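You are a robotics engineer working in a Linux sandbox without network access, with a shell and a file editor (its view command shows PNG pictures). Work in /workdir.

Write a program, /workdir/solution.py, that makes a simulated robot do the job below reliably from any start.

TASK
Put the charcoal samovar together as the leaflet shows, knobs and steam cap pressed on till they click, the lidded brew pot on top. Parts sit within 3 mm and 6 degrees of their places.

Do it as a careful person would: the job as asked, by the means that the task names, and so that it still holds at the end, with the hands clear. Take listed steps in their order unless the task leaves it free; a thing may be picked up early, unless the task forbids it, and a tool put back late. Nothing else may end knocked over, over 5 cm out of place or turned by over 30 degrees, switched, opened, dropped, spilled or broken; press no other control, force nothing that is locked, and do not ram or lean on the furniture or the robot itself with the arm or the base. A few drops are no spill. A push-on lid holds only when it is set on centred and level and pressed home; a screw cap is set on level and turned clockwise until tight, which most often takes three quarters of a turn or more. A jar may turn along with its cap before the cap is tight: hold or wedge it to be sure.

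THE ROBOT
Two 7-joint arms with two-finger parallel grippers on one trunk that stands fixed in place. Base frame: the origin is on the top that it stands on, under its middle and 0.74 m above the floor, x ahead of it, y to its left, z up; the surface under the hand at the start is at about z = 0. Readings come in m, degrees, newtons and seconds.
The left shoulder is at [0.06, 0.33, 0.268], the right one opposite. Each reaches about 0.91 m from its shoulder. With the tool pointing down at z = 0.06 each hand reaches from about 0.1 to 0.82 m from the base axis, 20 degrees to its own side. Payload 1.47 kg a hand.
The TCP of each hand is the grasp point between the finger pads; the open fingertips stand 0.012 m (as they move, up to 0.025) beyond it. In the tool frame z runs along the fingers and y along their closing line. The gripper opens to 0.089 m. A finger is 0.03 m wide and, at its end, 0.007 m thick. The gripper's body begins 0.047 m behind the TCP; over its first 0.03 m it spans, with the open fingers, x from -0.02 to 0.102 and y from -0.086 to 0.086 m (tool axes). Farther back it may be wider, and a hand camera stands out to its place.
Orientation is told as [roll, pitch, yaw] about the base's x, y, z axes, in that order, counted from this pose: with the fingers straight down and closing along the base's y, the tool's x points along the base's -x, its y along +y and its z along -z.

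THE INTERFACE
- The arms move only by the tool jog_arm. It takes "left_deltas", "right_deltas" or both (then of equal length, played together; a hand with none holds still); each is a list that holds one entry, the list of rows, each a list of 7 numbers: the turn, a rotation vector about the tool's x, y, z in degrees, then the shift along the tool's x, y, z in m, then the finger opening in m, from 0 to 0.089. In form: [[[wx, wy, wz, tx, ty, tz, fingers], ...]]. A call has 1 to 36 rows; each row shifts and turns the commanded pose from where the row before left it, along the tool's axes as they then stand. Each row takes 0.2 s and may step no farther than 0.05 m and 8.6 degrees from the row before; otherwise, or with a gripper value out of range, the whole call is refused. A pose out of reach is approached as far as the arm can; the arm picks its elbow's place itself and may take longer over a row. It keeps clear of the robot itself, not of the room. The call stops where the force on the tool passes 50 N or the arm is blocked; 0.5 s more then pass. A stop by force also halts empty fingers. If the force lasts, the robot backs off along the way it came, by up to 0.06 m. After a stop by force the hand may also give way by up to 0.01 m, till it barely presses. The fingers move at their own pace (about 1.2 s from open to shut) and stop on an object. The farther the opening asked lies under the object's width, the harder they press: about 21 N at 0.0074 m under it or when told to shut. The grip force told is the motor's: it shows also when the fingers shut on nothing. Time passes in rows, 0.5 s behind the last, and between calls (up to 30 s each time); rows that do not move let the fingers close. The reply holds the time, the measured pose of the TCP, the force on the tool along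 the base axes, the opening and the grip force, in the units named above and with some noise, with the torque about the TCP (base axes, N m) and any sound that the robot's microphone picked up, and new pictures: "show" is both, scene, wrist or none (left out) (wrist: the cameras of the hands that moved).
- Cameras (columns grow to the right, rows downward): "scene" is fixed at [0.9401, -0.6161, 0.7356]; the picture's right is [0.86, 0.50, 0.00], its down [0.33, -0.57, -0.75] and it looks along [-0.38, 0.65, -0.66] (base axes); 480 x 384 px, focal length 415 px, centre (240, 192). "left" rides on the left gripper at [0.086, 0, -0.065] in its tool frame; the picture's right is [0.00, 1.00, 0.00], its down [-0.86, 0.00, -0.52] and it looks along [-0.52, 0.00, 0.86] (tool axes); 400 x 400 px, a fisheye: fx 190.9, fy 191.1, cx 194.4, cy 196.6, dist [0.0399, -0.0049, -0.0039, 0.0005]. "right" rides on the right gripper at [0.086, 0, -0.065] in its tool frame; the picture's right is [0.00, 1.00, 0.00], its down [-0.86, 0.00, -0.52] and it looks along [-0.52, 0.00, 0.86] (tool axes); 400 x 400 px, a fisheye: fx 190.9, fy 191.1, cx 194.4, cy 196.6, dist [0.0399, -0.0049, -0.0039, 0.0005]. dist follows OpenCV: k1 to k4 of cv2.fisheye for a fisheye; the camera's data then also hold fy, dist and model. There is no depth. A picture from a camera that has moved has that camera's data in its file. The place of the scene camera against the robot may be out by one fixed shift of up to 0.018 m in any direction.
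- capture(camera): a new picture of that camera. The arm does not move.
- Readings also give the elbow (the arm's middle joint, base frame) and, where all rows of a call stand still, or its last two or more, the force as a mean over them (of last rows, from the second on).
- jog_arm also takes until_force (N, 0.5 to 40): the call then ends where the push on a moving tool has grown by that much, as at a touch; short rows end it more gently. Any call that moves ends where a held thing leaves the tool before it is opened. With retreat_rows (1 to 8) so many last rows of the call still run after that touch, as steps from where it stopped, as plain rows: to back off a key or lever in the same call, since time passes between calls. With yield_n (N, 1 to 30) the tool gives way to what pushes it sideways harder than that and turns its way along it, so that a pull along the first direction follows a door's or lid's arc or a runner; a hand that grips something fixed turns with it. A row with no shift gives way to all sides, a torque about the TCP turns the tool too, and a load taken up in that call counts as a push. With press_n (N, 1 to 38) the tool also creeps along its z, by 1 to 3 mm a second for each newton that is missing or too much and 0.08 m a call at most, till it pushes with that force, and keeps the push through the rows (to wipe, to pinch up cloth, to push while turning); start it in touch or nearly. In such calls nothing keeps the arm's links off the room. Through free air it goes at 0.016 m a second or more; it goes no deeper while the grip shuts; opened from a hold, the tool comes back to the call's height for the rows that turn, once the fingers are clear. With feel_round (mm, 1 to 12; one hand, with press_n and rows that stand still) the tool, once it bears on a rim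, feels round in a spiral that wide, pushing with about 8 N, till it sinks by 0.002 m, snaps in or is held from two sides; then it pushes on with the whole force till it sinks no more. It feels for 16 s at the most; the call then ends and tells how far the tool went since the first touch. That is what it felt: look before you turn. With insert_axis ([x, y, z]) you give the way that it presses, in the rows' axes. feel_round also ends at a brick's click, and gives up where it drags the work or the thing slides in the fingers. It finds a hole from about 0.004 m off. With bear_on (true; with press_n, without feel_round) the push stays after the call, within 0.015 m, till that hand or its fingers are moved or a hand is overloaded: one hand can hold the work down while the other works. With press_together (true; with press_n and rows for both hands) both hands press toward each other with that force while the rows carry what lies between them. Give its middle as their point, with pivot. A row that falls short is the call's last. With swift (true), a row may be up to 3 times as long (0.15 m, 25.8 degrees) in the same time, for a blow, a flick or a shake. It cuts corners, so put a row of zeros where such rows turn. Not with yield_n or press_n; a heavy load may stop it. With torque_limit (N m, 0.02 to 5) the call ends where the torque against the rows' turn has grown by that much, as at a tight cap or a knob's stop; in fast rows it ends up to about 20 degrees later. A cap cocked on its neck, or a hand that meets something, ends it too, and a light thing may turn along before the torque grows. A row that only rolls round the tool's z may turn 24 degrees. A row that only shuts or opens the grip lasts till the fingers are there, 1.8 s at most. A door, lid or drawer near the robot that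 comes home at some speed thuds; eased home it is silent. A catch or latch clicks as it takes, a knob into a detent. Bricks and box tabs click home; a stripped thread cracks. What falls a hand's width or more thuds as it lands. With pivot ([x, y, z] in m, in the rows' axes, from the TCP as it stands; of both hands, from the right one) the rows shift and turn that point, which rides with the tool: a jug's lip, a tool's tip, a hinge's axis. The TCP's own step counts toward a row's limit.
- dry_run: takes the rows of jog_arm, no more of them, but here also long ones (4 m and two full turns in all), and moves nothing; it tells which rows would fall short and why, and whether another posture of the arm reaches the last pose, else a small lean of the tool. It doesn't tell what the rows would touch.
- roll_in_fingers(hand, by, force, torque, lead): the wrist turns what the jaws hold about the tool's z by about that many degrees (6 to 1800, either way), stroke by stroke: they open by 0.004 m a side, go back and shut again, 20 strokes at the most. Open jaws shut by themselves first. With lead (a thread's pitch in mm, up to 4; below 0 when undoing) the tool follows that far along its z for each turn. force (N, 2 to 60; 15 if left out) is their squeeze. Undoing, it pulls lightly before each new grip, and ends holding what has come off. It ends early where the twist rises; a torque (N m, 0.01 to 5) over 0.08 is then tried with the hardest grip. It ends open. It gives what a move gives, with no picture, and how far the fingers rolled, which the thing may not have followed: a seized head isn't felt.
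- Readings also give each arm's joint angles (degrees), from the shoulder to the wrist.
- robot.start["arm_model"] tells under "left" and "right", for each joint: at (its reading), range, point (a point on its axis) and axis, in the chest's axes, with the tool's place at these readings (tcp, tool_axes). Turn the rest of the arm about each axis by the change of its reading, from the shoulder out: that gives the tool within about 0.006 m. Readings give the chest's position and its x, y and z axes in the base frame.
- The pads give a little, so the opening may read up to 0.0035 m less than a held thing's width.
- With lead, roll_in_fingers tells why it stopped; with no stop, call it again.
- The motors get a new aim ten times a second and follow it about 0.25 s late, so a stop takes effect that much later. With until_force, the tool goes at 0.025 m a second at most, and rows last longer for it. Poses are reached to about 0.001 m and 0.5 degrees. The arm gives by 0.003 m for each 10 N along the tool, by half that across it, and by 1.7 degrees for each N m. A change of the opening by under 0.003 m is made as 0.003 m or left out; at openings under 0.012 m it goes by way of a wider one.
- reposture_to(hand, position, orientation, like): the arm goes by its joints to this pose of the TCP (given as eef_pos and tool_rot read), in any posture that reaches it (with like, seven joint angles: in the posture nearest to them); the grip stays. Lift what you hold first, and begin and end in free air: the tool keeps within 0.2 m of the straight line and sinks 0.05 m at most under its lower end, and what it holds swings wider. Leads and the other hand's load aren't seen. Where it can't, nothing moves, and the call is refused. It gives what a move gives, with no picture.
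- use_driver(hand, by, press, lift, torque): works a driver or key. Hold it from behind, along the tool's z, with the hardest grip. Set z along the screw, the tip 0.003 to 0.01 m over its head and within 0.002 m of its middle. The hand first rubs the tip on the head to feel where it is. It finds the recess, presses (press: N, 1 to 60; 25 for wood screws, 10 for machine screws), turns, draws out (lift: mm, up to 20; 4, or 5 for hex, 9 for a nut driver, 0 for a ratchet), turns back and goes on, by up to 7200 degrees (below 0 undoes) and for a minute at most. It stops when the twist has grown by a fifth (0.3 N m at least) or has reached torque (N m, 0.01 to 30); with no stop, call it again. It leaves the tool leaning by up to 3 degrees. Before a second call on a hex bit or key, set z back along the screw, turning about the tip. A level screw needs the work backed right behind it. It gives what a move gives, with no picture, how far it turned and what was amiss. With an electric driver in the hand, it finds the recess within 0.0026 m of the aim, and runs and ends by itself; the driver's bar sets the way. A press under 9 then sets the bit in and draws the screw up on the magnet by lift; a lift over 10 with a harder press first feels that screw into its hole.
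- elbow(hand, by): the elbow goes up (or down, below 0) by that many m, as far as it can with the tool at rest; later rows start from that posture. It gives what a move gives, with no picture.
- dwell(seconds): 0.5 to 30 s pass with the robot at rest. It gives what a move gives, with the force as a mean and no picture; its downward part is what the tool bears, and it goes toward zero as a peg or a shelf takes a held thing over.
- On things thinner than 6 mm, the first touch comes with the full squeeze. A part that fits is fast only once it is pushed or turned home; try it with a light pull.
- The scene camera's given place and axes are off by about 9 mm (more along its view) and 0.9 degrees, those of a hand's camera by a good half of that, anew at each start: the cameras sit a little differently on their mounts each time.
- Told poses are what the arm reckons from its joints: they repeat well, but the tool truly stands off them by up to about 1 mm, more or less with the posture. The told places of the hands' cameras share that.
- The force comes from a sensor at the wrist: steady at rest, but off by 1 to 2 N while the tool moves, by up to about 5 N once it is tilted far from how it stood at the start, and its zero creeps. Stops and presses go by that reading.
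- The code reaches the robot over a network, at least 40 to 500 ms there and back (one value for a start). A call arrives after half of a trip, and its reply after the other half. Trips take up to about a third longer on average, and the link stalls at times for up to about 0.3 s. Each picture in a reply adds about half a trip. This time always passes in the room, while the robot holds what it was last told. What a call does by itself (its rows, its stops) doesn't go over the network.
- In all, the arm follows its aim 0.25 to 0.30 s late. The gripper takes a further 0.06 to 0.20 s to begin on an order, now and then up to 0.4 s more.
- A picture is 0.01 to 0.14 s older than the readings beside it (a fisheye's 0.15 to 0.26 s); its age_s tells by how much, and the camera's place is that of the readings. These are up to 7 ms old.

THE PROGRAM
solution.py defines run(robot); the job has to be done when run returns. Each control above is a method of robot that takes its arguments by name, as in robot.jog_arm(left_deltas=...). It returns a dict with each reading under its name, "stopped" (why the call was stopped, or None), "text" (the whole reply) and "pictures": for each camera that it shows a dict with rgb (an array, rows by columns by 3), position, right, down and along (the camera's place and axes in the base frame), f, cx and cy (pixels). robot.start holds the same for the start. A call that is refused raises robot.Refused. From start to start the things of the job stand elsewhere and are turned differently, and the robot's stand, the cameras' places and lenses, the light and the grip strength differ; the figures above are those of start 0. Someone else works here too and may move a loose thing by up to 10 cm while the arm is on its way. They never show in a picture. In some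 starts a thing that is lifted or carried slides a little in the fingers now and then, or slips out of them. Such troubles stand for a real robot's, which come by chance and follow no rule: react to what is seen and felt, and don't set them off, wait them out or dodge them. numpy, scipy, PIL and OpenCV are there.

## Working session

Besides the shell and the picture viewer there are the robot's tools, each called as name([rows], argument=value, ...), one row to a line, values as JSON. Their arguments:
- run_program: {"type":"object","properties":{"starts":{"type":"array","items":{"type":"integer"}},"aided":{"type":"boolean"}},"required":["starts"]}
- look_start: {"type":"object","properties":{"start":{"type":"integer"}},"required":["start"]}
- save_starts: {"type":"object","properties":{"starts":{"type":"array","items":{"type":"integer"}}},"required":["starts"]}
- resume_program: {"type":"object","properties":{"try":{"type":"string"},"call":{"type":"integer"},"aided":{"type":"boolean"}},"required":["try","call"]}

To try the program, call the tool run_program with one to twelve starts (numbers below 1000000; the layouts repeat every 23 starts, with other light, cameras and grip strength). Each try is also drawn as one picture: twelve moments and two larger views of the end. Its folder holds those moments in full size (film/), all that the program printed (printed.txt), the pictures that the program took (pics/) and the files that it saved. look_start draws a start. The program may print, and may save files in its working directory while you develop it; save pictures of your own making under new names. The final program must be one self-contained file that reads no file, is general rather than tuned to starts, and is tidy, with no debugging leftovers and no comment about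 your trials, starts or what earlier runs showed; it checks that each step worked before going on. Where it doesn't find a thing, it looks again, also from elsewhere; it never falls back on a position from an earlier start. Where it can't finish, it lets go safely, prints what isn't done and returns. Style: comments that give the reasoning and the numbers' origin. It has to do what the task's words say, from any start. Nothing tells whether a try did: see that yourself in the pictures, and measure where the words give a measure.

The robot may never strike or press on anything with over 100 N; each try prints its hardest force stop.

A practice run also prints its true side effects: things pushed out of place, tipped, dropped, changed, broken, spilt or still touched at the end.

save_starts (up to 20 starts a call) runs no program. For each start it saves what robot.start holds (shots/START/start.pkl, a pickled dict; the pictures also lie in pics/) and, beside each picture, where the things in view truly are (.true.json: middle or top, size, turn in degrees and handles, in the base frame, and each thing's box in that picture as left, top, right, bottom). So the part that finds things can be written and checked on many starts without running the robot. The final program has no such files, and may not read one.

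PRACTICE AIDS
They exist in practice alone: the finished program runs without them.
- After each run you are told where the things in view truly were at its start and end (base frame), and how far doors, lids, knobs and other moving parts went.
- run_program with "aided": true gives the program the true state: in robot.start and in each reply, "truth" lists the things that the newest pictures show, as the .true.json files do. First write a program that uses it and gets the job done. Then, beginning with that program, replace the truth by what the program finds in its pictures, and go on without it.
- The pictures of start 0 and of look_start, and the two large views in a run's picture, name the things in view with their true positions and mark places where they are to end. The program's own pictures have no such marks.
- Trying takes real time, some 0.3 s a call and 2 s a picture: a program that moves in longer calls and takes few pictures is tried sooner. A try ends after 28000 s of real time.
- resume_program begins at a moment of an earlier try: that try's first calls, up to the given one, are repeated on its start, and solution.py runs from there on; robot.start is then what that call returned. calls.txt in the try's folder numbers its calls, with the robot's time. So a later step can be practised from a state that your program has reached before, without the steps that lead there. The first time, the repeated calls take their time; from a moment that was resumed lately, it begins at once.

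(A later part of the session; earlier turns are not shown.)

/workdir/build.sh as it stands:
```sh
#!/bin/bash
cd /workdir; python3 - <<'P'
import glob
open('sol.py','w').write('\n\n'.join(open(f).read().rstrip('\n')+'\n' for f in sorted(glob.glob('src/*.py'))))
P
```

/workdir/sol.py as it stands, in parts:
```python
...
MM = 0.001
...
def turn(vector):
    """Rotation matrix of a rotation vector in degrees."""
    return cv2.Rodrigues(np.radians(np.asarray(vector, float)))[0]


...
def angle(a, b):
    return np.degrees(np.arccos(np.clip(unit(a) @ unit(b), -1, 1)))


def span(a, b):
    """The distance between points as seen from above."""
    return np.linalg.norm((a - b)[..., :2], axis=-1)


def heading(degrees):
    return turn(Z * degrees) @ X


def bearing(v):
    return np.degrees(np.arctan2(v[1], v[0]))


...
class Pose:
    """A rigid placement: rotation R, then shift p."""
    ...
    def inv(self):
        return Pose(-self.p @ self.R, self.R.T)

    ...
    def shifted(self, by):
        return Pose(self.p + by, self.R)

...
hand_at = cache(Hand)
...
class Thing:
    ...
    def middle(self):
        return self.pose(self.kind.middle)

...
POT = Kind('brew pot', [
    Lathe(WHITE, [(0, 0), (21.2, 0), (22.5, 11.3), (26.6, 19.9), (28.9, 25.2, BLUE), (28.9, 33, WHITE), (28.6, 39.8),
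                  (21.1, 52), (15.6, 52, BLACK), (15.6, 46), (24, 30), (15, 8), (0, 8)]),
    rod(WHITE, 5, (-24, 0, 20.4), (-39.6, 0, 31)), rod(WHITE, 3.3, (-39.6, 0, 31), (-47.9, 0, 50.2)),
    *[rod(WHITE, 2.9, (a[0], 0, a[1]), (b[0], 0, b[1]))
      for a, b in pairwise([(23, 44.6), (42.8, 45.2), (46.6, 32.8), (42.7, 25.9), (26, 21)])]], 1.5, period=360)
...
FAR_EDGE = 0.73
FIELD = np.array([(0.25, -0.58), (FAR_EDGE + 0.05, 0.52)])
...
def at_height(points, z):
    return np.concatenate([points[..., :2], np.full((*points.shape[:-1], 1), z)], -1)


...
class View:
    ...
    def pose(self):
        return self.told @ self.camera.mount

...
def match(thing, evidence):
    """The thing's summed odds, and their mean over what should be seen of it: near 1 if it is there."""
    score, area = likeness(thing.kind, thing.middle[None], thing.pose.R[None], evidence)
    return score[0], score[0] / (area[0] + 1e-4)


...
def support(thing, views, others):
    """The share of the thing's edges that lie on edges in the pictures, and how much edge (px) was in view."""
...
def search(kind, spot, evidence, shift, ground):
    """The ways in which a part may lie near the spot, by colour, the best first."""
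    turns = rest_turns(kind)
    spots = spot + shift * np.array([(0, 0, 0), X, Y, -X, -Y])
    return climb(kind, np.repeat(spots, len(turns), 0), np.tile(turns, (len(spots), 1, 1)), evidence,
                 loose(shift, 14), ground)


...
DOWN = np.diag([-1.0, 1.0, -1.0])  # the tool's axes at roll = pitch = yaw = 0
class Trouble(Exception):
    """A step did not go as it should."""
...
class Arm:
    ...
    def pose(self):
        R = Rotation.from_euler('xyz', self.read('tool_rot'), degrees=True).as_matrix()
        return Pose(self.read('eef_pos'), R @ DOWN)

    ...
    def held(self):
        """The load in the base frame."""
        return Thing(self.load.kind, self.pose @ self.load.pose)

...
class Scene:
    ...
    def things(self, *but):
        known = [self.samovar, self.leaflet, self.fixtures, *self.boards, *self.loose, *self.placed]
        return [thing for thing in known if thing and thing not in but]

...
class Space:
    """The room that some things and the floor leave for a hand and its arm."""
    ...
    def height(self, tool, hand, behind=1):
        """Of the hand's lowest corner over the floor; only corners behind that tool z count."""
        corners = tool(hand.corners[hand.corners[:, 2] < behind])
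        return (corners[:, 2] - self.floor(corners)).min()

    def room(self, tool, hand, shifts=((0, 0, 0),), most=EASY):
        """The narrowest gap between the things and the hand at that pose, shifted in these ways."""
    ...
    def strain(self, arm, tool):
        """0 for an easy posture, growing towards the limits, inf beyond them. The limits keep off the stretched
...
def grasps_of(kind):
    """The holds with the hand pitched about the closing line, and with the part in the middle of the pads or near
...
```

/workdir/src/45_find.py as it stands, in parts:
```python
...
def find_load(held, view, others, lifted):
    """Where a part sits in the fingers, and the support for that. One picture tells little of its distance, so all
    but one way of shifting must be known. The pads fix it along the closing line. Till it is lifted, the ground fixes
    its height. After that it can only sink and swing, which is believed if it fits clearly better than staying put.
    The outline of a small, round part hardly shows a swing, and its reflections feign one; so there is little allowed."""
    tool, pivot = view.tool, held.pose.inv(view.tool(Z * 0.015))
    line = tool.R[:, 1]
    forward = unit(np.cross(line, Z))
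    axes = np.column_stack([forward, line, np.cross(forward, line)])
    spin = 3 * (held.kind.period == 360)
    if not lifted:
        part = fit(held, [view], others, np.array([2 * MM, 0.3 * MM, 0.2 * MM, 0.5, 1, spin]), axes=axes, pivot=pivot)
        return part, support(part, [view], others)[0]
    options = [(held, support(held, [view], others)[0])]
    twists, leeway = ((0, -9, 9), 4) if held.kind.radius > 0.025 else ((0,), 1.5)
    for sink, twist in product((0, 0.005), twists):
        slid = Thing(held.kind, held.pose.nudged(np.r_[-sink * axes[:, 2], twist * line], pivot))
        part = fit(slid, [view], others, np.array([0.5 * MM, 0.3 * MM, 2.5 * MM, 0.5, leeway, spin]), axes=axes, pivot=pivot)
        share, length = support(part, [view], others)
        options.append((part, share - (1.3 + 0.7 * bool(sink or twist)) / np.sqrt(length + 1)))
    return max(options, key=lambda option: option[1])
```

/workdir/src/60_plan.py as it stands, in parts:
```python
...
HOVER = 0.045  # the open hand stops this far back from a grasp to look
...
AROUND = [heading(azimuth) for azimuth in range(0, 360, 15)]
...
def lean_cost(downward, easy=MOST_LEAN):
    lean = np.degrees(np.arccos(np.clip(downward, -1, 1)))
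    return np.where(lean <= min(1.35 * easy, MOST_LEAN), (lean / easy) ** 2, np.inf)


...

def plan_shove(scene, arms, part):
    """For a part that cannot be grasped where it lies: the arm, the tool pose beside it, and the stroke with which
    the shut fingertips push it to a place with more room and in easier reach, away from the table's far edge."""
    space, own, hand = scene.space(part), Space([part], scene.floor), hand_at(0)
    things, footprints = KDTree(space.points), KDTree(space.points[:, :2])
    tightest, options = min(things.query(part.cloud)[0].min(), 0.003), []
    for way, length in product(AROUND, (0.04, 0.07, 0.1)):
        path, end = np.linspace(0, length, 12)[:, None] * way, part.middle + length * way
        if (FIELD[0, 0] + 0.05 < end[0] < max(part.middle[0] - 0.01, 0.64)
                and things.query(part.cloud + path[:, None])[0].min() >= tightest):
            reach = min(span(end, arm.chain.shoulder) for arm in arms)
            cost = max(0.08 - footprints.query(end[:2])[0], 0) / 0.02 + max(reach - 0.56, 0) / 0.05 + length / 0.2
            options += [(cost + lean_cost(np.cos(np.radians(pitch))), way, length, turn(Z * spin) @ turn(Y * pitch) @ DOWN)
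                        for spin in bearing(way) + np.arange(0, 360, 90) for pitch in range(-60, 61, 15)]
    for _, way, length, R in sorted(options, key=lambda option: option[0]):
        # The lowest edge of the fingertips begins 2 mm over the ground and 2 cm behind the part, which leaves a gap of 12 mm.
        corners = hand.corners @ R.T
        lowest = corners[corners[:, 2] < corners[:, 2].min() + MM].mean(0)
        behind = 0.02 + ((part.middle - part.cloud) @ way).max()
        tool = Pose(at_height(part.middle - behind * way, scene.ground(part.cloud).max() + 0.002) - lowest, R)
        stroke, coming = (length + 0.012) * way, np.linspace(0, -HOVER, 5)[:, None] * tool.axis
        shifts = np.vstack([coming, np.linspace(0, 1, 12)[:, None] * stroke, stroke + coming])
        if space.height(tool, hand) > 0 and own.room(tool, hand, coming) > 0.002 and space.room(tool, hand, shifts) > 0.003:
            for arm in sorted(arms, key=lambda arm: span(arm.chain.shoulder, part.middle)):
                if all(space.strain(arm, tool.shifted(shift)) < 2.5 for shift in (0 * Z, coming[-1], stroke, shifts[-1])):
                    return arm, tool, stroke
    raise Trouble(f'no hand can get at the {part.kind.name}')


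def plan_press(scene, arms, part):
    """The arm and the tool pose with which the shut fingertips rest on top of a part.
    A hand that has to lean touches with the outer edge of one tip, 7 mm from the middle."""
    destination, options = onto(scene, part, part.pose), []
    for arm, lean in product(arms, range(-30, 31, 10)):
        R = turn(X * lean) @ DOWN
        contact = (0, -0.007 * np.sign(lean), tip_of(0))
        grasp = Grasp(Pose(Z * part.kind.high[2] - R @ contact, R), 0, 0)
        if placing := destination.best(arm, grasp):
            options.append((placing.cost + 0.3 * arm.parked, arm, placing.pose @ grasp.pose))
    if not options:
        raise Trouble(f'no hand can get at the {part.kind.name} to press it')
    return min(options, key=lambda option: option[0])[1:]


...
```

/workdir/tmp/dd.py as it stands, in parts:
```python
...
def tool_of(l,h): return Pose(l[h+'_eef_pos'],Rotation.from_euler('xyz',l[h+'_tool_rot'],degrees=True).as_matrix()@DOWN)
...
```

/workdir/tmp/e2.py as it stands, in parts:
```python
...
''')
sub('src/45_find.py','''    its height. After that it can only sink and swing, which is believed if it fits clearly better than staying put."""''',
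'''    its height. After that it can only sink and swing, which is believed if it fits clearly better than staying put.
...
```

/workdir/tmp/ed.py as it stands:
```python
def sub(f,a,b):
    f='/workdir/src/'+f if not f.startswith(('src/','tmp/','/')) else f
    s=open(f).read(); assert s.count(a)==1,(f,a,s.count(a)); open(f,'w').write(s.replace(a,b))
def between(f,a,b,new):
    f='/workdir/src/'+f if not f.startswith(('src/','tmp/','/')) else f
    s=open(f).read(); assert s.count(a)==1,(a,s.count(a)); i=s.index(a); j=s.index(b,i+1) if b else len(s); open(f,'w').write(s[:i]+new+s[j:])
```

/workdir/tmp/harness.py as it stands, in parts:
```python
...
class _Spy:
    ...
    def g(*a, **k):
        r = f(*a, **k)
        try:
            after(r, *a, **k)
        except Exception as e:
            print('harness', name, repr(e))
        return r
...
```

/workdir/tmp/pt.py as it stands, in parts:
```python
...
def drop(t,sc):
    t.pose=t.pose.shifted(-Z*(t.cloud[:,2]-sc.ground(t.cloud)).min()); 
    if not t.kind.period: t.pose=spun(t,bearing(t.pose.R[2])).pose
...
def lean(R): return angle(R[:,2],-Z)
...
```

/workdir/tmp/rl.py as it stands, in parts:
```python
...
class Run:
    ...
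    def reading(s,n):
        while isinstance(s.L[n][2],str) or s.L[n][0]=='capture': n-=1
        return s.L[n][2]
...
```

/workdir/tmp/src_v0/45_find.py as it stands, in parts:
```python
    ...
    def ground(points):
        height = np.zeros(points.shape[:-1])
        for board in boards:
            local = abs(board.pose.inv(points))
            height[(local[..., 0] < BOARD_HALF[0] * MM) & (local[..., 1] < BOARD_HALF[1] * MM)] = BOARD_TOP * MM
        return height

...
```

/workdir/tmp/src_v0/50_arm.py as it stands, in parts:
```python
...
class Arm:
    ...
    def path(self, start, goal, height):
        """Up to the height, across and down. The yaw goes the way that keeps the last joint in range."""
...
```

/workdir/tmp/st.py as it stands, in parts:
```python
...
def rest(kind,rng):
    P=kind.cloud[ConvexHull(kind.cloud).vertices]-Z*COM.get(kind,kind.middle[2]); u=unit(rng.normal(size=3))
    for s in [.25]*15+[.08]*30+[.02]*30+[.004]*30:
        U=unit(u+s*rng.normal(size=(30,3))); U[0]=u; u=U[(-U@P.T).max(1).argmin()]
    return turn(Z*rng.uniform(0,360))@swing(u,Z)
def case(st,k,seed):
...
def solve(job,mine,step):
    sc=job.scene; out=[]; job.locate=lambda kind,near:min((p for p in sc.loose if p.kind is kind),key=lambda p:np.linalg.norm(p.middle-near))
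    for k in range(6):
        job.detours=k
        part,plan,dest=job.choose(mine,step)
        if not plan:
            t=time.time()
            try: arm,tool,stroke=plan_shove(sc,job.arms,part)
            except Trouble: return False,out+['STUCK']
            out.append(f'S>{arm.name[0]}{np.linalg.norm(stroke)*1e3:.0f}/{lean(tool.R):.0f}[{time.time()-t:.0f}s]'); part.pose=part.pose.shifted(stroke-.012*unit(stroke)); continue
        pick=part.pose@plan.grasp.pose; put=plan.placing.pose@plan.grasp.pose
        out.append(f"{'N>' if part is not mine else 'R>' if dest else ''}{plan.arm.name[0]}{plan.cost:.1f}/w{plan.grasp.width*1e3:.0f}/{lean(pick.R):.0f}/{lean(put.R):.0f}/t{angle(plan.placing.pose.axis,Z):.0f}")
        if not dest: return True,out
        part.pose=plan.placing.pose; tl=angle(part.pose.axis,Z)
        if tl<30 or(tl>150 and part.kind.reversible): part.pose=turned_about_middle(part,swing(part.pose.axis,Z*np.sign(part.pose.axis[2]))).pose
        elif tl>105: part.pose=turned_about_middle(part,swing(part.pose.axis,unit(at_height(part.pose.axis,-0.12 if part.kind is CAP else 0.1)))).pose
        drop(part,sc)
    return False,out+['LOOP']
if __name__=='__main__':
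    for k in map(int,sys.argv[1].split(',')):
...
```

```bash
cd /workdir && cat > tmp/h5.py <<'E'
"""errors of belief along the tool's x, stage by stage, from the printed logs"""
from rl import *
import re
np.set_printoptions(precision=1,suppress=True,linewidth=200)
vec=lambda s:np.array(s.split(),float)
rows={}
for d in sorted(glob.glob('runs/0[12]*/printed.txt')):
    if d<'runs/017': continue
    try: r=Run(d.split('/')[1])
    except Exception: continue
    cur=None
    for l in open(d):
        m=re.match(r'\[\s*(\d+)\s+\d+s\] (.*)',l)
        if not m: continue
        n,t=int(m[1]),m[2].strip(); dd=re.search(r' d\[([^\]]*)\]',t)
        if t.startswith('plan'):
            w=t.split(); cur=dict(kind=' '.join(w[1:3]) if w[2] not in('seat','ASIDE') else w[1],arm='left' if ' left ' in t else 'right',e=[],hops=0,seat=' seat ' in t,run=d[5:16],lean=re.search(r'lean (\d+ \d+)',t)[1])
            if cur['seat']: rows.setdefault(cur['kind'],[]).append(cur)
        elif cur and dd and t.split()[0] in('rest','taken','load','track') and not cur['hops'] and n<len(r.L):
            try: R=tool_of(r.reading(n),cur['arm']).R
            except Exception: continue
            cur['e'].append((t.split()[0],vec(dd[1])@R,re.search(r'moved \[([^\]]*)\]',t)))
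        elif cur and t.startswith('touch 3'):
            cur['hops']+=1; cur.setdefault('g',[]).append(round(vec(re.search(r'by \[([^\]]*)\]',t)[1])[2]-8,1))
for k in sys.argv[1:]:
    for c in rows[k]:
        e=c['e']; f=lambda nm:[x for x in e if x[0]==nm]
        if len(f('load'))<2 or len(f('track'))<2 or not f('rest'): continue
        print(k,c['run'],c['arm'][0],c['lean'],'hover x %.1f rest x %.1f'%(f('taken')[0][1][0],f('rest')[0][1][0]),'load',f('load')[-1][1],'movedz',[vec(x[2][1])[2].item() for x in f('load')],'sam',f('track')[-1][1][:2],'rel',(f('load')[-1][1]-f('track')[-1][1])[:2],[float(g) for g in c.get('g',[])])
E
./py tmp/h5.py 'steam cap' 'lid knob' | cut -c1-210
```

```text
steam cap 019_start25 r 0 0 hover x -1.0 rest x -0.3 load [ 1.  -0.   1.4] movedz [0.8, 0.3] sam [ 1.9 -0.2] rel [-0.9  0.1] [6.5, 6.9, 7.0, 5.0, -1.8]
steam cap 019_start53 r 10 10 hover x -1.6 rest x -0.6 load [ 0.2  0.6 -1. ] movedz [-1.9, 0.0] sam [-0.9  1.4] rel [ 1.1 -0.8] [9.6, 9.3, 9.2, 8.5, 8.4, 6.6, 1.5, -3.5]
steam cap 021_start36 r 0 0 hover x -0.9 rest x -0.4 load [-0.9  0.2 -0.5] movedz [0.0, -0.5] sam [-1.4 -0.2] rel [0.5 0.4] [1.4, -3.0]
steam cap 022_start28 r 10 10 hover x 0.1 rest x 0.2 load [ 0.4  0.4 -0.8] movedz [-0.9, 0.0] sam [ 0.4 -0.1] rel [0.  0.5] [1.6, -3.0]
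steam cap 022_start38 r 10 10 hover x -0.4 rest x 0.2 load [ 0.3 -0.  -0.3] movedz [0.0, 0.0] sam [-0.6  0.3] rel [ 0.9 -0.3] [0.6, -3.1]
steam cap 022_start46 r 0 0 hover x -0.8 rest x -1.0 load [-0.2  0.5 -0.2] movedz [-0.6, 0.0] sam [-0.5  0.1] rel [0.3 0.4] [1.4, -2.1]
steam cap 022_start49 r 0 0 hover x 0.8 rest x 1.4 load [1.7 0.4 0.6] movedz [0.0, 0.0] sam [1.7 1.1] rel [-0.  -0.7] [0.6, -1.2]
steam cap 024_start70 r 0 0 hover x -0.8 rest x -1.0 load [-1.7 -0.3 -0.4] movedz [0.0, 0.0] sam [-0.1  1.1] rel [-1.5 -1.4] [1.1, -3.8]
steam cap 024_start77 r 10 10 hover x -1.2 rest x -1.3 load [-1.4  0.7  0.2] movedz [0.0, 0.0] sam [-0.9  0.2] rel [-0.5  0.5] [0.4, -4.2]
steam cap 024_start88 l 0 0 hover x 0.4 rest x 0.4 load [-1.1  0.5  1.3] movedz [1.6, 0.0] sam [0.6 0.4] rel [-1.6  0.2] [4.2, -2.9]
steam cap 025_start75 r 0 0 hover x 1.7 rest x 1.7 load [ 1.6 -0.3 -1. ] movedz [-1.2, 0.0] sam [ 1.5 -0.8] rel [0.1 0.5] [2.3, -2.1]
steam cap 025_start79 r 0 0 hover x 0.5 rest x 0.8 load [ 0.6 -0.1  1.5] movedz [1.1, 0.0] sam [2.4 0. ] rel [-1.8 -0.1] [0.3, -3.3]
steam cap 028_start80 r 0 0 hover x -0.0 rest x 0.2 load [-1.  -0.2 -0.6] movedz [-1.1, 0.0] sam [-1.3  0.4] rel [ 0.3 -0.6] [1.7, -2.6]
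steam cap 028_start81 l 0 0 hover x 0.7 rest x 1.1 load [ 0.9 -0.2 -0.6] movedz [-1.7, 0.0] sam [-1.3 -1.8] rel [2.2 1.6] [6.7, 8.1, 6.7, 6.2, 1.7, -2.4]
lid knob 019_start25 r 0 0 hover x 0.8 rest x 0.2 load [ 0.2  0.9 -0.3] movedz [0.0, 0.0] sam [0.5 2. ] rel [-0.3 -1.2] [0.4, -2.3]
lid knob 019_start25 r 0 0 hover x 1.7 rest x 1.9 load [ 1.6  1.5 -0. ] movedz [-0.2, 0.0] sam [0.7 1.9] rel [ 0.9 -0.3] [1.0, -2.3]
lid knob 019_start53 r 0 0 hover x 1.9 rest x 1.7 load [-0.8 -0.2 -0.3] movedz [-0.9, 0.0] sam [-1.2 -1.2] rel [0.5 0.9] [0.8, -3.7]
lid knob 019_start53 r 0 0 hover x -0.1 rest x -0.5 load [-1.1  0.3  0.2] movedz [0.0, 0.0] sam [-1.2 -0.9] rel [0.1 1.2] [0.3, -4.1]
lid knob 021_start36 r 0 0 hover x 0.4 rest x 0.4 load [ 1.2  0.3 -0.5] movedz [-0.7, 0.0] sam [-0.3  1.6] rel [ 1.5 -1.3] [0.9, -3.0]
lid knob 021_start36 r 0 0 hover x 0.7 rest x -0.6 load [-0.9 -0.9  0.6] movedz [0.0, 0.8] sam [ 0.6 -1.5] rel [-1.5  0.7] [-0.2, -3.0]
lid knob 022_start28 r 0 0 hover x 0.6 rest x 0.4 load [ 0.2 -0.4 -0.5] movedz [-0.4, 0.0] sam [0.3 0.3] rel [-0.1 -0.7] [0.7, -2.9]
lid knob 022_start28 r 0 0 hover x -0.4 rest x -0.7 load [-0.4 -0.2  0.1] movedz [0.0, 0.0] sam [-0.1  0.2] rel [-0.2 -0.3] [0.1, -3.1]
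lid knob 022_start38 r 10 10 hover x -0.5 rest x -0.7 load [-0.9 -0.6  0.2] movedz [0.0, 0.0] sam [-0.8 -0.8] rel [-0.1  0.2] [0.3, -3.4]
lid knob 022_start38 r 0 0 hover x 0.7 rest x 0.2 load [ 0.6 -0.4  0.6] movedz [0.0, 0.0] sam [0.4 0.7] rel [ 0.2 -1.1] [0.3, -3.1]
lid knob 022_start46 r 0 0 hover x -0.1 rest x -0.5 load [-0.9  0.8 -0.2] movedz [0.0, 0.0] sam [0. 0.] rel [-0.9  0.8] [0.3, -2.8]
lid knob 022_start46 r 0 0 hover x -0.1 rest x 0.0 load [ 0.2  0.4 -0. ] movedz [0.0, 0.0] sam [0. 0.] rel [0.2 0.4] [5.6, 5.6, 5.5, 0.1, -3.0]
lid knob 022_start49 r 0 0 hover x 0.1 rest x -0.6 load [-0.   0.1  0.5] movedz [0.0, 0.0] sam [-1.3  1.4] rel [ 1.3 -1.2] [0.4, -2.1]
lid knob 022_start49 r 10 10 hover x 0.3 rest x 0.1 load [ 0.6 -0.5  1.1] movedz [1.6, 0.0] sam [ 1.  -1.5] rel [-0.4  1. ] [-0.9, -1.8]
lid knob 024_start70 r 0 0 hover x -0.8 rest x -0.9 load [-0.4  0.4  1.3] movedz [1.7, -1.2] sam [0.9 0.6] rel [-1.3 -0.2] [-0.6, -4.3]
lid knob 024_start70 r 0 0 hover x 0.4 rest x 0.2 load [-0.4 -0.7  0. ] movedz [0.0, -0.3] sam [-0.7 -0.2] rel [ 0.4 -0.5] [0.3, -4.4]
lid knob 024_start77 r 2 0 hover x -0.2 rest x -0.3 load [-0.5 -0.2  0. ] movedz [-0.8, 0.6] sam [-0.5 -0.4] rel [0.  0.2] [0.3, -4.7]
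lid knob 024_start77 r 10 10 hover x -0.1 rest x -0.1 load [ 0.1 -0.5  0.7] movedz [0.0, 0.0] sam [-0.2 -0.4] rel [ 0.4 -0.1] [0.1, -4.9]
lid knob 024_start88 l 0 0 hover x -0.8 rest x -0.4 load [-0.3 -0.8  0.7] movedz [0.3, -1.4] sam [ 0.2 -1.6] rel [-0.5  0.8] [0.4, -3.2]
lid knob 024_start88 r 0 0 hover x -0.1 rest x -0.4 load [ 0.2  0.2 -0.4] movedz [0.0, 0.0] sam [ 0.1 -0.1] rel [0.1 0.3] [0.5, -2.7]
lid knob 025_start75 r 0 0 hover x -1.7 rest x -2.0 load [-1.8 -0.2  0.4] movedz [0.5, 0.0] sam [-1.3 -1.5] rel [-0.5  1.3] [-0.2, -3.0]
lid knob 025_start75 r 10 10 hover x 0.3 rest x 0.2 load [-0.4 -1.  -0.2] movedz [0.0, 0.0] sam [ 0.1 -1.8] rel [-0.6  0.8] [0.4, -2.5]
lid knob 025_start79 r 0 0 hover x -0.3 rest x -0.3 load [ 0.5  1.9 -0.3] movedz [-0.5, 0.0] sam [0.2 2.9] rel [ 0.3 -0.9] [0.7, -3.6]
lid knob 025_start79 r 10 10 hover x -0.9 rest x -1.0 load [ 0.2 -1.6 -0. ] movedz [0.4, -0.9] sam [-1.2 -2.3] rel [1.4 0.7] [0.6, -3.8]
```

```bash
cd /workdir && cat > tmp/e1.py <<'E'
import sys; sys.path.insert(0,'tmp')
from ed import *
sub('src/45_find.py','''        share, length = support(part, [view], others)
        options.append((part, share - (1.3 + 0.7 * bool(sink or twist)) / np.sqrt(length + 1)))
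''','''        share, length = support(part, [view], others)
        if part.middle[2] < held.middle[2]:
            options.append((part, share - (1.3 + 0.7 * bool(sink or twist)) / np.sqrt(length + 1)))
''')
E
python3 tmp/e1.py; ./build.sh
cat > tmp/nf.py <<'E'
"""stress test: a part lies close to the samovar's foot"""
from st import *
def near_case(st,k,seed):
    job,part,step=case(st,k,seed); sc=job.scene; rng=np.random.default_rng(seed+1000); kind=part.kind
    tree=KDTree(np.vstack([t.cloud for t in sc.things(part)]))
    while True:
        R=rest(kind,rng); c=sc.samovar.pose.p+heading(rng.uniform(0,360))*rng.uniform(.05,.115)
        part.pose=Pose(at_height(c,.1)-R@kind.middle,R); drop(part,sc); g=sc.ground(part.cloud); loc=sc.samovar.pose.inv(part.cloud)
        if part.middle[0]<.725 and g.min()==g.max() and tree.query(part.cloud)[0].min()>.0015 and not (abs(loc[:,:2]).max(1)<.0474).any(): return job,part,step
if __name__=='__main__':
    for k in map(int,sys.argv[1].split(',')):
        for seed in range(int(sys.argv[2]),int(sys.argv[3])):
            st=(seed*7+k)%23; job,part,step=near_case(st,k,seed); t0=time.time(); sc=job.scene; o=part.middle-sc.samovar.pose.p
            d=f"{k} {seed} L{st} {part.kind.name} sam x {sc.samovar.pose.p[0]:.2f} r {span(o,0)*1e3:.0f} az {bearing(o):.0f} local {(sc.samovar.pose.inv(part.middle)[:2]*1e3).round()} tilt {angle(part.pose.axis,Z):.0f}"
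            ok,out=solve(job,part,step); print('OK  ' if ok else 'FAIL',d,' '.join(out),'%.0fs'%(time.time()-t0),flush=True)
E
(timeout 560 ./py tmp/nf.py 1,5,8,10 0 8 > tmp/st_a.txt 2>&1 &); timeout 560 ./py tmp/nf.py 3,7,4,9 0 8 > tmp/st_b.txt 2>&1; cat tmp/st_a.txt tmp/st_b.txt | cut -c1-200
```

```text
FAIL 1 0 L1 wooden grip sam x 0.60 r 95 az -119 local [95.  9.] tilt 90 STUCK 4s
FAIL 1 1 L8 wooden grip sam x 0.62 r 75 az -3 local [-1. 75.] tilt 90 STUCK 2s
OK   1 2 L15 wooden grip sam x 0.63 r 101 az 94 local [-39.  93.] tilt 90 N>l0.1/w58/0/0/t0 r6.0/w18/30/41/t90 6s
OK   1 3 L22 wooden grip sam x 0.47 r 99 az 81 local [-95.  28.] tilt 90 R>l5.0/w55/50/5/t90 l0.4/w18/0/15/t90 3s
OK   1 4 L6 wooden grip sam x 0.57 r 111 az -59 local [ 96. -56.] tilt 90 R>r2.7/w55/30/0/t90 r0.3/w18/0/15/t90 2s
OK   1 5 L13 wooden grip sam x 0.65 r 86 az 66 local [32. 80.] tilt 90 R>l2.9/w55/30/0/t90 l0.4/w18/0/15/t90 2s
FAIL 1 6 L20 wooden grip sam x 0.55 r 89 az 174 local [-18. -88.] tilt 90 STUCK 5s
OK   1 7 L4 wooden grip sam x 0.56 r 98 az -153 local [-38.  90.] tilt 90 R>l2.3/w55/20/5/t90 l0.4/w18/0/15/t90 2s
FAIL 5 0 L5 steam cap sam x 0.57 r 95 az -119 local [-13. -94.] tilt 0 STUCK 36s
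OK   5 1 L12 steam cap sam x 0.49 r 66 az 125 local [-6. 66.] tilt 180 R>l3.2/w17/30/30/t120 R>l3.9/w17/48/24/t26 l0.4/w17/10/10/t0 22s
OK   5 2 L19 steam cap sam x 0.59 r 101 az 94 local [100.  -9.] tilt 89 R>l6.1/w17/39/24/t26 l0.4/w17/10/10/t0 9s
FAIL 5 3 L3 steam cap sam x 0.61 r 62 az -34 local [-62.  -2.] tilt 180 STUCK 8s
OK   5 4 L10 steam cap sam x 0.51 r 111 az -59 local [ 79. -78.] tilt 0 r0.4/w17/10/10/t0 2s
OK   5 5 L17 steam cap sam x 0.49 r 107 az -33 local [-75.  76.] tilt 89 R>r6.0/w17/39/24/t26 r0.4/w17/0/0/t0 8s
FAIL 5 6 L1 steam cap sam x 0.60 r 89 az 174 local [ 43. -79.] tilt 89 STUCK 7s
OK   5 7 L8 steam cap sam x 0.62 r 98 az -153 local [ 50. -84.] tilt 89 S>l112/45[3s] R>r0.2/w17/1/7/t97 R>l3.3/w17/47/24/t26 l0.5/w17/0/0/t0 19s
OK   8 0 L8 crown sam x 0.62 r 95 az -119 local [ 86. -40.] tilt 0 l1.4/w58/30/30/t0 8s
OK   8 1 L15 crown sam x 0.63 r 103 az -98 local [  20. -101.] tilt 73 R>r1.2/w58/33/40/t0 r0.0/w58/0/0/t0 3s
OK   8 2 L22 crown sam x 0.47 r 101 az 94 local [-101.    5.] tilt 0 r1.4/w58/30/30/t0 8s
OK   8 3 L6 crown sam x 0.57 r 99 az 81 local [-33.  94.] tilt 180 R>l2.6/w44/50/45/t85 R>l1.3/w58/47/19/t21 l0.0/w58/0/0/t0 7s
OK   8 4 L13 crown sam x 0.65 r 111 az -59 local [ 60. -94.] tilt 0 r3.3/w58/40/40/t0 15s
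OK   8 5 L20 crown sam x 0.55 r 107 az -33 local [68. 82.] tilt 180 R>r3.0/w44/50/45/t85 R>r1.2/w58/35/29/t21 r0.0/w58/0/0/t0 6s
OK   8 6 L4 crown sam x 0.56 r 89 az 174 local [15. 88.] tilt 73 R>l2.7/w58/43/39/t21 l0.1/w58/0/0/t0 8s
OK   8 7 L11 crown sam x 0.50 r 98 az -153 local [-44.  87.] tilt 0 l0.6/w58/10/10/t0 2s
OK   10 0 L10 pot lid sam x 0.51 r 95 az -119 local [-23. -92.] tilt 0 l2.4/w14/20/20/t0 20s
FAIL 10 1 L17 pot lid sam x 0.49 r 66 az 125 local [ 26. -61.] tilt 131 STUCK 8s
OK   10 2 L1 pot lid sam x 0.60 r 101 az 94 local [-79. -62.] tilt 0 r0.5/w14/10/10/t0 3s
OK   10 3 L8 pot lid sam x 0.62 r 99 az 81 local [-99.   9.] tilt 131 S>l52/60[3s] S>l52/45[2s] R>l3.4/w40/14/55/t85 R>l1.7/w14/35/32/t18 l0.0/w14/0/0/t0 30s
OK   10 4 L15 pot lid sam x 0.63 r 111 az -59 local [ 84. -72.] tilt 0 r0.5/w14/10/10/t0 2s
OK   10 5 L22 pot lid sam x 0.47 r 107 az -33 local [69. 81.] tilt 131 R>r1.9/w40/23/45/t85 R>r1.7/w14/35/33/t18 r0.0/w14/0/0/t0 8s
OK   10 6 L6 pot lid sam x 0.57 r 89 az 174 local [-82. -36.] tilt 0 l1.7/w14/30/30/t0 11s
OK   10 7 L13 pot lid sam x 0.65 r 98 az -153 local [-86. -47.] tilt 0 l1.5/w14/30/30/t0 11s
FAIL 3 0 L3 flue sam x 0.61 r 88 az 28 local [-38. -79.] tilt 90 STUCK 8s
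OK   3 1 L10 flue sam x 0.51 r 104 az 177 local [-102.  -21.] tilt 90 R>l3.2/w32/40/50/t180 l0.2/w32/0/0/t180 7s
OK   3 2 L17 flue sam x 0.49 r 112 az 98 local [  -8. -112.] tilt 90 R>l3.3/w32/33/60/t0 l0.2/w32/0/0/t0 19s
OK   3 3 L1 flue sam x 0.60 r 112 az -33 local [ -3. 112.] tilt 90 R>r1.6/w32/40/50/t0 r0.2/w32/0/0/t0 3s
OK   3 4 L8 flue sam x 0.62 r 114 az -158 local [  49. -103.] tilt 90 R>r2.4/w32/30/60/t0 r0.3/w32/0/0/t0 6s
OK   3 5 L15 flue sam x 0.63 r 107 az -33 local [103. -27.] tilt 90 R>r2.4/w32/50/40/t0 r0.3/w32/0/0/t0 4s
OK   3 6 L22 flue sam x 0.47 r 93 az 96 local [-93.   1.] tilt 90 R>r3.9/w32/30/60/t180 l0.2/w32/0/0/t180 10s
OK   3 7 L6 flue sam x 0.57 r 98 az -153 local [-55. -81.] tilt 90 R>r2.7/w32/40/50/t180 r0.2/w32/0/0/t180 9s
OK   7 0 L7 lid knob sam x 0.53 r 95 az -119 local [92. 23.] tilt 0 l2.3/w20/40/40/t0 18s
FAIL 7 1 L14 lid knob sam x 0.54 r 66 az 125 local [-66.   1.] tilt 84 STUCK 6s
OK   7 2 L21 lid knob sam x 0.49 r 101 az 94 local [100. -10.] tilt 84 R>r2.6/w21/50/7/t85 R>l2.1/w20/15/58/t15 l0.1/w20/0/0/t0 14s
FAIL 7 3 L5 lid knob sam x 0.57 r 62 az -34 local [ 60. -14.] tilt 180 STUCK 11s
OK   7 4 L12 lid knob sam x 0.49 r 111 az -59 local [   1. -111.] tilt 0 r1.0/w20/20/20/t0 6s
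FAIL 7 5 L19 lid knob sam x 0.59 r 107 az -33 local [-72. -79.] tilt 84 STUCK 4s
OK   7 6 L3 lid knob sam x 0.61 r 89 az 174 local [77. 45.] tilt 84 R>r4.4/w21/40/7/t85 R>r2.3/w20/45/25/t15 r0.1/w20/0/0/t0 10s
OK   7 7 L10 lid knob sam x 0.51 r 98 az -153 local [-73. -66.] tilt 84 S>l52/45[4s] R>l3.3/w21/31/16/t85 R>r2.1/w20/45/25/t15 l0.2/w20/0/0/t0 17s
FAIL 4 0 L4 ring lid sam x 0.56 r 107 az -172 local [ -8. 107.] tilt 180 S>l82/30[9s] S>l52/0[9s] S>l52/0[10s] S>l52/0[9s] S>l52/0[11s] S>l52/0[9s] LOOP 59s
FAIL 4 1 L11 ring lid sam x 0.50 r 104 az 177 local [  6. 104.] tilt 180 S>r52/15[8s] STUCK 16s
FAIL 4 2 L18 ring lid sam x 0.56 r 106 az -55 local [106.   0.] tilt 180 STUCK 7s
OK   4 3 L2 ring lid sam x 0.58 r 112 az -33 local [-110.   23.] tilt 0 R>r1.9/w43/30/30/t0 r0.1/w43/0/0/t0 17s
FAIL 4 4 L9 ring lid sam x 0.61 r 112 az -10 local [  3. 112.] tilt 0 STUCK 12s
OK   4 5 L16 ring lid sam x 0.57 r 112 az -153 local [  35. -106.] tilt 0 r0.5/w43/10/10/t0 2s
FAIL 4 6 L0 ring lid sam x 0.48 r 106 az -31 local [ -3. 106.] tilt 180 S>r52/15[9s] S>r52/30[6s] S>r52/0[8s] S>l52/15[5s] S>r52/0[8s] S>l52/15[5s] LOOP 43s
OK   4 7 L7 ring lid sam x 0.53 r 105 az -135 local [105.  -4.] tilt 0 l1.4/w43/30/30/t0 7s
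OK   9 0 L9 brew pot sam x 0.61 r 95 az -119 local [ 89. -32.] tilt 0 R>r4.0/w58/50/34/t16 r0.1/w58/0/0/t0 21s
FAIL 9 1 L16 brew pot sam x 0.57 r 103 az -98 local [ 99. -30.] tilt 73 S>l52/45[10s] STUCK 22s
OK   9 2 L0 brew pot sam x 0.48 r 108 az -21 local [-23. 106.] tilt 73 R>l4.0/w58/37/35/t16 r0.0/w58/0/0/t0 11s
OK   9 3 L7 brew pot sam x 0.53 r 99 az 81 local [-83. -55.] tilt 73 R>r3.8/w58/53/25/t85 R>l1.2/w58/47/40/t0 l0.1/w58/0/0/t0 7s
OK   9 4 L14 brew pot sam x 0.54 r 111 az -59 local [110. -11.] tilt 0 r1.2/w58/20/20/t0 5s
FAIL 9 5 L21 brew pot sam x 0.49 r 107 az -33 local [-73. -77.] tilt 73 STUCK 9s
FAIL 9 6 L5 brew pot sam x 0.57 r 89 az 174 local [-86. -24.] tilt 73 STUCK 15s
FAIL 9 7 L12 brew pot sam x 0.49 r 98 az -153 local [-98.   5.] tilt 73 STUCK 17s
```

```bash
cd /workdir && cat > tmp/e1.py <<'E'
import sys; sys.path.insert(0,'tmp')
from ed import *
between('src/60_plan.py','def plan_shove(','def plan_press(','''def plan_shove(scene, arms, part):
    """For a part that cannot be grasped where it lies: the arm, the tool pose beside it, and the stroke with which
    the shut fingertips push it to a place with more room and in easier reach, away from the table's far edge.
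    Their flat sides push straightest; slanted or off the part's middle, they get farther under the samovar."""
    space, own, hand = scene.space(part), Space([part], scene.floor), hand_at(0)
    things, footprints = KDTree(space.points), KDTree(space.points[:, :2])
    start = at_height(part.middle, scene.ground(part.cloud).max() + 0.002)  # the fingertips keep 2 mm over the ground

    def plight(spot):
        reach = min(span(spot, arm.chain.shoulder) for arm in arms)
        return max(0.08 - footprints.query(spot[:2])[0], 0) / 0.02 + max(reach - 0.56, 0) / 0.05

    tightest, strokes = min(things.query(part.cloud)[0].min(), 0.003) - MM, []
    for way, length in product(AROUND, (0.025, 0.045, 0.07, 0.1)):
        path, end = np.linspace(0, length, 12)[:, None] * way, part.middle + length * way
        if (FIELD[0, 0] + 0.05 < end[0] < min(max(part.middle[0] + 0.01, 0.64), FAR_EDGE - 0.03)
                and plight(end) <= plight(start) and things.query(part.cloud + path[:, None])[0].min() >= tightest):
            strokes.append((plight(end) + length / 0.2, way, length))
    options = []
    for spin, pitch, roll in product(range(0, 360, 15), range(-60, 61, 15), (0, -20, 20, -40, 40)):
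        R = turn(Z * spin) @ turn(X * roll) @ turn(Y * pitch) @ DOWN
        corners = hand.corners @ R.T
        tool = Pose(start - corners[corners[:, 2] < corners[:, 2].min() + MM].mean(0), R)
        if (lean := lean_cost(-R[2, 2])) < np.inf and space.height(tool, hand, behind=-0.04) > 0.006:
            options += [(cost + lean + abs(roll) / 40 + abs((spin - bearing(way) + 45) % 90 - 45) / 30 + abs(off) / 0.005,
                         tool, way, length, off) for cost, way, length in strokes for off in (0, -0.005, 0.005)]
    for _, tool, way, length, off in sorted(options, key=lambda option: option[0]):
        able = [arm for arm in arms if space.strain(arm, tool) < 2.5]
        # The lowest edge of the fingertips begins 15 mm behind the part.
        behind = 0.015 + ((part.middle - part.cloud) @ way).max()
        tool, stroke = tool.shifted(off * np.cross(Z, way) - behind * way), (length + 0.012) * way
        if not able or space.room(tool, hand, [0 * X, stroke / 2, stroke], 0.003) < 0.003:
            continue
        coming = np.linspace(0, -HOVER, 5)[:, None] * tool.axis
        shifts = np.vstack([coming, np.linspace(0, 1, 12)[:, None] * stroke, stroke + coming])
        if space.height(tool, hand) > 0 and own.room(tool, hand, coming) > 0.002 and space.room(tool, hand, shifts) > 0.003:
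            for arm in sorted(able, key=lambda arm: span(arm.chain.shoulder, part.middle)):
                if all(space.strain(arm, tool.shifted(shift)) < 2.5 for shift in (0 * Z, coming[-1], stroke, shifts[-1])):
                    return arm, tool, stroke
    raise Trouble(f'no hand can get at the {part.kind.name}')


''')
sub('tmp/nf.py',"""    for k in map(int,sys.argv[1].split(',')):
        for seed in range(int(sys.argv[2]),int(sys.argv[3])):
""","""    for k,seed in ([map(int,a.split(':')) for a in sys.argv[1:]] if ':' in sys.argv[1] else product(map(int,sys.argv[1].split(',')),range(int(sys.argv[2]),int(sys.argv[3])))):
        if 1:
""")
sub('tmp/st.py',"except Trouble: return False,out+['STUCK']","except Trouble: return False,out+['STUCK[%.0fs]'%(time.time()-t)]")
E
cp src/60_plan.py tmp/60_plan_028.py; python3 tmp/e1.py; ./build.sh
(timeout 560 ./py tmp/nf.py 1:0 1:1 1:6 5:0 5:3 5:6 10:1 > tmp/st_a.txt 2>&1 &); timeout 560 ./py tmp/nf.py 3:0 7:1 7:3 7:5 4:4 9:1 9:5 9:6 9:7 > tmp/st_b.txt 2>&1; cat tmp/st_a.txt tmp/st_b.txt | cut -c1-200
```

```text
OK   1 0 L1 wooden grip sam x 0.60 r 95 az -119 local [95.  9.] tilt 90 S>r112/42[4s] l0.3/w18/0/15/t90 6s
FAIL 1 1 L8 wooden grip sam x 0.62 r 75 az -3 local [-1. 75.] tilt 90 S>l37/60[3s] STUCK[3s] 9s
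OK   1 6 L20 wooden grip sam x 0.55 r 89 az 174 local [-18. -88.] tilt 90 S>r82/48[36s] r3.1/w18/30/41/t90 40s
OK   5 0 L5 steam cap sam x 0.57 r 95 az -119 local [-13. -94.] tilt 0 S>l57/48[22s] l0.7/w17/10/10/t0 57s
FAIL 5 3 L3 steam cap sam x 0.61 r 62 az -34 local [-62.  -2.] tilt 180 STUCK[6s] 14s
OK   5 6 L1 steam cap sam x 0.60 r 89 az 174 local [ 43. -79.] tilt 89 S>l82/45[21s] R>r0.4/w17/1/7/t97 R>r4.1/w17/47/24/t26 r0.4/w17/0/0/t0 38s
FAIL 3 0 L3 flue sam x 0.61 r 88 az 28 local [-38. -79.] tilt 90 STUCK[3s] 11s
FAIL 7 1 L14 lid knob sam x 0.54 r 66 az 125 local [-66.   1.] tilt 84 STUCK[28s] 31s
FAIL 7 3 L5 lid knob sam x 0.57 r 62 az -34 local [ 60. -14.] tilt 180 STUCK[8s] 18s
OK   7 5 L19 lid knob sam x 0.59 r 107 az -33 local [-72. -79.] tilt 84 S>r37/57[7s] S>r37/45[3s] S>r112/36[1s] R>l3.2/w20/44/25/t15 l0.1/w20/0/0/t0 26s
FAIL 4 4 L9 ring lid sam x 0.61 r 112 az -10 local [  3. 112.] tilt 0 STUCK[0s] 8s
FAIL 9 1 L16 brew pot sam x 0.57 r 103 az -98 local [ 99. -30.] tilt 73 S>r112/40[9s] S>l37/15[1s] S>r37/0[1s] S>r37/0[1s] S>r37/0[1s] S>r37/0[1s] LOOP 23s
OK   9 5 L21 brew pot sam x 0.49 r 107 az -33 local [-73. -77.] tilt 73 S>r37/36[12s] R>l6.7/w58/38/60/t24 r0.0/w58/0/0/t0 19s
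OK   9 6 L5 brew pot sam x 0.57 r 89 az 174 local [-86. -24.] tilt 73 S>r112/40[18s] R>l1.7/w58/36/50/t0 l0.1/w58/0/0/t0 29s
OK   9 7 L12 brew pot sam x 0.49 r 98 az -153 local [-98.   5.] tilt 73 S>l112/48[17s] R>l2.3/w58/37/44/t16 l0.1/w58/0/0/t0 27s
```

```bash
cd /workdir && cat tmp/st_a.txt | tail -1 | cut -c1-200; pkill -f nf.py; (timeout 500 ./py tmp/st.py 9 0 14 > tmp/st_a.txt 2>&1 &); timeout 500 ./py tmp/st.py 9 14 28 > tmp/st_b.txt 2>&1; cat tmp/st_a.txt tmp/st_b.txt | cut -c1-200
```

```text
FAIL 10 1 L17 pot lid sam x 0.49 r 66 az 125 local [ 26. -61.] tilt 131 STUCK[38s] 41s
OK   9 0 L9 brew pot at [588. 144.  38.] sam 183 tilt 73 S>l82/15[3s] R>l1.3/w58/55/20/t0 l0.2/w58/0/0/t0 8s
OK   9 1 L16 brew pot at [486.   5.  28.] sam 121 tilt 73 R>r0.5/w58/26/5/t85 R>l1.5/w58/47/40/t0 l0.0/w58/0/0/t0 6s
OK   9 2 L0 brew pot at [500. 141.  26.] sam 138 tilt 180 R>l1.9/w58/40/57/t85 R>l1.3/w58/35/50/t0 l0.1/w58/0/0/t0 8s
OK   9 3 L7 brew pot at [465. 296.  38.] sam 353 tilt 73 R>l1.2/w58/55/20/t0 l0.0/w58/0/0/t0 2s
FAIL 9 4 L14 brew pot at [632.  76.  28.] sam 133 tilt 73 S>l57/0[2s] S>l37/45[1s] STUCK[0s] 9s
OK   9 5 L21 brew pot at [578.  18.  26.] sam 115 tilt 0 r1.1/w58/10/10/t0 4s
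FAIL 9 6 L5 brew pot at [708. 146.  28.] sam 149 tilt 73 S>l37/15[1s] STUCK[0s] 5s
OK   9 7 L12 brew pot at [503. 402.  36.] sam 318 tilt 180 R>l1.5/w58/40/61/t85 R>l1.5/w58/45/40/t0 l0.0/w58/0/0/t0 5s
FAIL 9 8 L19 brew pot at [685.  94.  26.] sam 106 tilt 180 S>l37/48[9s] STUCK[9s] 23s
FAIL 9 9 L3 brew pot at [593.  81.  28.] sam 132 tilt 73 S>l37/15[2s] S>l112/25[3s] S>l37/0[3s] S>l37/0[4s] S>l37/0[7s] S>l37/0[11s] LOOP 40s
OK   9 10 L10 brew pot at [617. -59.  28.] sam 112 tilt 73 R>l2.5/w58/57/20/t0 l0.0/w58/0/0/t0 6s
FAIL 9 11 L17 brew pot at [546. 115.  28.] sam 116 tilt 73 S>l37/42[12s] S>l37/36[2s] S>l37/15[0s] STUCK[0s] 21s
OK   9 12 L1 brew pot at [605.  55.  26.] sam 115 tilt 0 r1.6/w58/10/10/t0 6s
OK   9 13 L8 brew pot at [560.  94.  26.] sam 96 tilt 0 r0.6/w58/20/20/t0 2s
OK   9 14 L15 brew pot at [708.  85.  28.] sam 123 tilt 73 R>l2.0/w58/47/30/t0 l0.0/w58/0/0/t0 2s
OK   9 15 L22 brew pot at [481.  38.  26.] sam 87 tilt 0 R>l1.4/w58/40/40/t0 l0.0/w58/0/0/t0 17s
OK   9 16 L6 brew pot at [567. 242.  36.] sam 270 tilt 180 R>l1.5/w58/40/61/t85 R>l1.2/w58/38/50/t0 l0.0/w58/0/0/t0 5s
OK   9 17 L13 brew pot at [627. 186.  36.] sam 209 tilt 0 l0.2/w58/10/10/t0 0s
FAIL 9 18 L20 brew pot at [561. 185.  38.] sam 198 tilt 73 S>l57/15[5s] S>l37/15[2s] S>l37/0[3s] S>l37/0[4s] S>l37/0[2s] S>l37/0[4s] LOOP 36s
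FAIL 9 19 L4 brew pot at [615. 154.  28.] sam 102 tilt 73 S>l37/40[4s] S>l37/25[1s] S>l37/42[1s] STUCK[4s] 17s
OK   9 20 L11 brew pot at [585.  31.  26.] sam 89 tilt 0 l1.8/w58/20/20/t0 6s
OK   9 21 L18 brew pot at [544. 306.  38.] sam 284 tilt 73 R>l1.6/w58/46/30/t0 l0.1/w58/0/0/t0 3s
FAIL 9 22 L2 brew pot at [619. 306.  38.] sam 276 tilt 73 S>l37/0[2s] S>l37/0[2s] S>l37/0[3s] S>l37/0[2s] S>l37/0[4s] S>l37/0[2s] LOOP 25s
OK   9 23 L9 brew pot at [557. 148.  36.] sam 194 tilt 180 R>l1.6/w58/40/61/t85 R>l1.2/w58/47/40/t0 r0.1/w58/0/0/t0 4s
OK   9 24 L16 brew pot at [488. -76.  28.] sam 84 tilt 73 S>r82/62[34s] R>r2.0/w58/45/30/t0 r0.0/w58/0/0/t0 38s
OK   9 25 L0 brew pot at [570.  97.  26.] sam 131 tilt 180 R>l1.7/w58/40/57/t85 R>l1.1/w58/47/40/t0 l0.0/w58/0/0/t0 3s
OK   9 26 L7 brew pot at [670.  39.  28.] sam 171 tilt 73 R>l1.8/w58/40/50/t0 l0.0/w58/0/0/t0 2s
OK   9 27 L14 brew pot at [601. 205.  38.] sam 235 tilt 73 R>r1.4/w58/45/30/t0 l0.0/w58/0/0/t0 2s
```

```bash
cd /workdir && cat > tmp/h6.py <<'E'
from st import *
np.set_printoptions(precision=2,suppress=True,linewidth=200)
for seed in (0,3,9,14,18,21,22,26,27):
    job,part,step=case((seed*7+9)%23,9,seed); sc=job.scene; own=Space([part],sc.floor); c=Counter(); ok=[]
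    for g in grasps_of(POT):
        tool=part.pose@g.pose
        if lean(tool.R)>62: continue
        if own.height(tool,hand_at(g.width))<.0007: c['floor']+=1
        elif own.room(tool,hand_at(g.width+.0015))<=0: c['own']+=1
        elif own.room(tool,hand_at(g.width+.006),np.linspace(0,-HOVER,6)[:,None]*tool.axis)<MM: c['coming']+=1
        else: c['ok']+=1; ok.append((round(lean(tool.R)),round(angle(g.pose.axis,-Z))))
    print(seed,'up in pot frame',part.pose.R[2],'axis bearing %.0f'%bearing(part.pose.axis),dict(c),sorted(set(ok),key=lambda o:o[1])[:8])
E
./py tmp/h6.py
```

```text
0 up in pot frame [-0.33  0.9   0.29] axis bearing 37 {'floor': 1380, 'own': 1118, 'ok': 78} [(58, 20), (55, 20), (52, 30), (47, 30), (39, 40), (46, 40), (32, 50), (41, 50)]
3 up in pot frame [ 0.35 -0.89  0.29] axis bearing 12 {'floor': 1339, 'own': 1098, 'ok': 83} [(58, 20), (55, 20), (46, 30), (51, 30), (38, 40), (45, 40), (31, 50), (40, 50)]
9 up in pot frame [-0.14 -0.95  0.29] axis bearing 82 {'floor': 1391, 'own': 1129} []
14 up in pot frame [-0.33 -0.9   0.29] axis bearing 94 {'floor': 1452, 'own': 1060, 'ok': 62, 'coming': 2} [(58, 20), (55, 20), (52, 30), (47, 30), (46, 40), (41, 50), (39, 60), (38, 70)]
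18 up in pot frame [ 0.06 -0.95  0.29] axis bearing 42 {'floor': 1389, 'own': 1159} []
21 up in pot frame [ 0.35 -0.89  0.29] axis bearing -90 {'floor': 1334, 'own': 1100, 'ok': 86} [(58, 20), (55, 20), (46, 30), (51, 30), (38, 40), (45, 40), (31, 50), (40, 50)]
22 up in pot frame [-0.14  0.95  0.29] axis bearing -104 {'floor': 1307, 'own': 1185} []
26 up in pot frame [ 0.35 -0.89  0.29] axis bearing 156 {'floor': 1354, 'own': 1083, 'ok': 83} [(58, 20), (55, 20), (46, 30), (51, 30), (38, 40), (45, 40), (31, 50), (40, 50)]
27 up in pot frame [0.44 0.85 0.29] axis bearing -180 {'floor': 1392, 'ok': 126, 'own': 1030} [(57, 20), (54, 20), (49, 30), (45, 30), (36, 40), (42, 40), (28, 50), (36, 50)]
```

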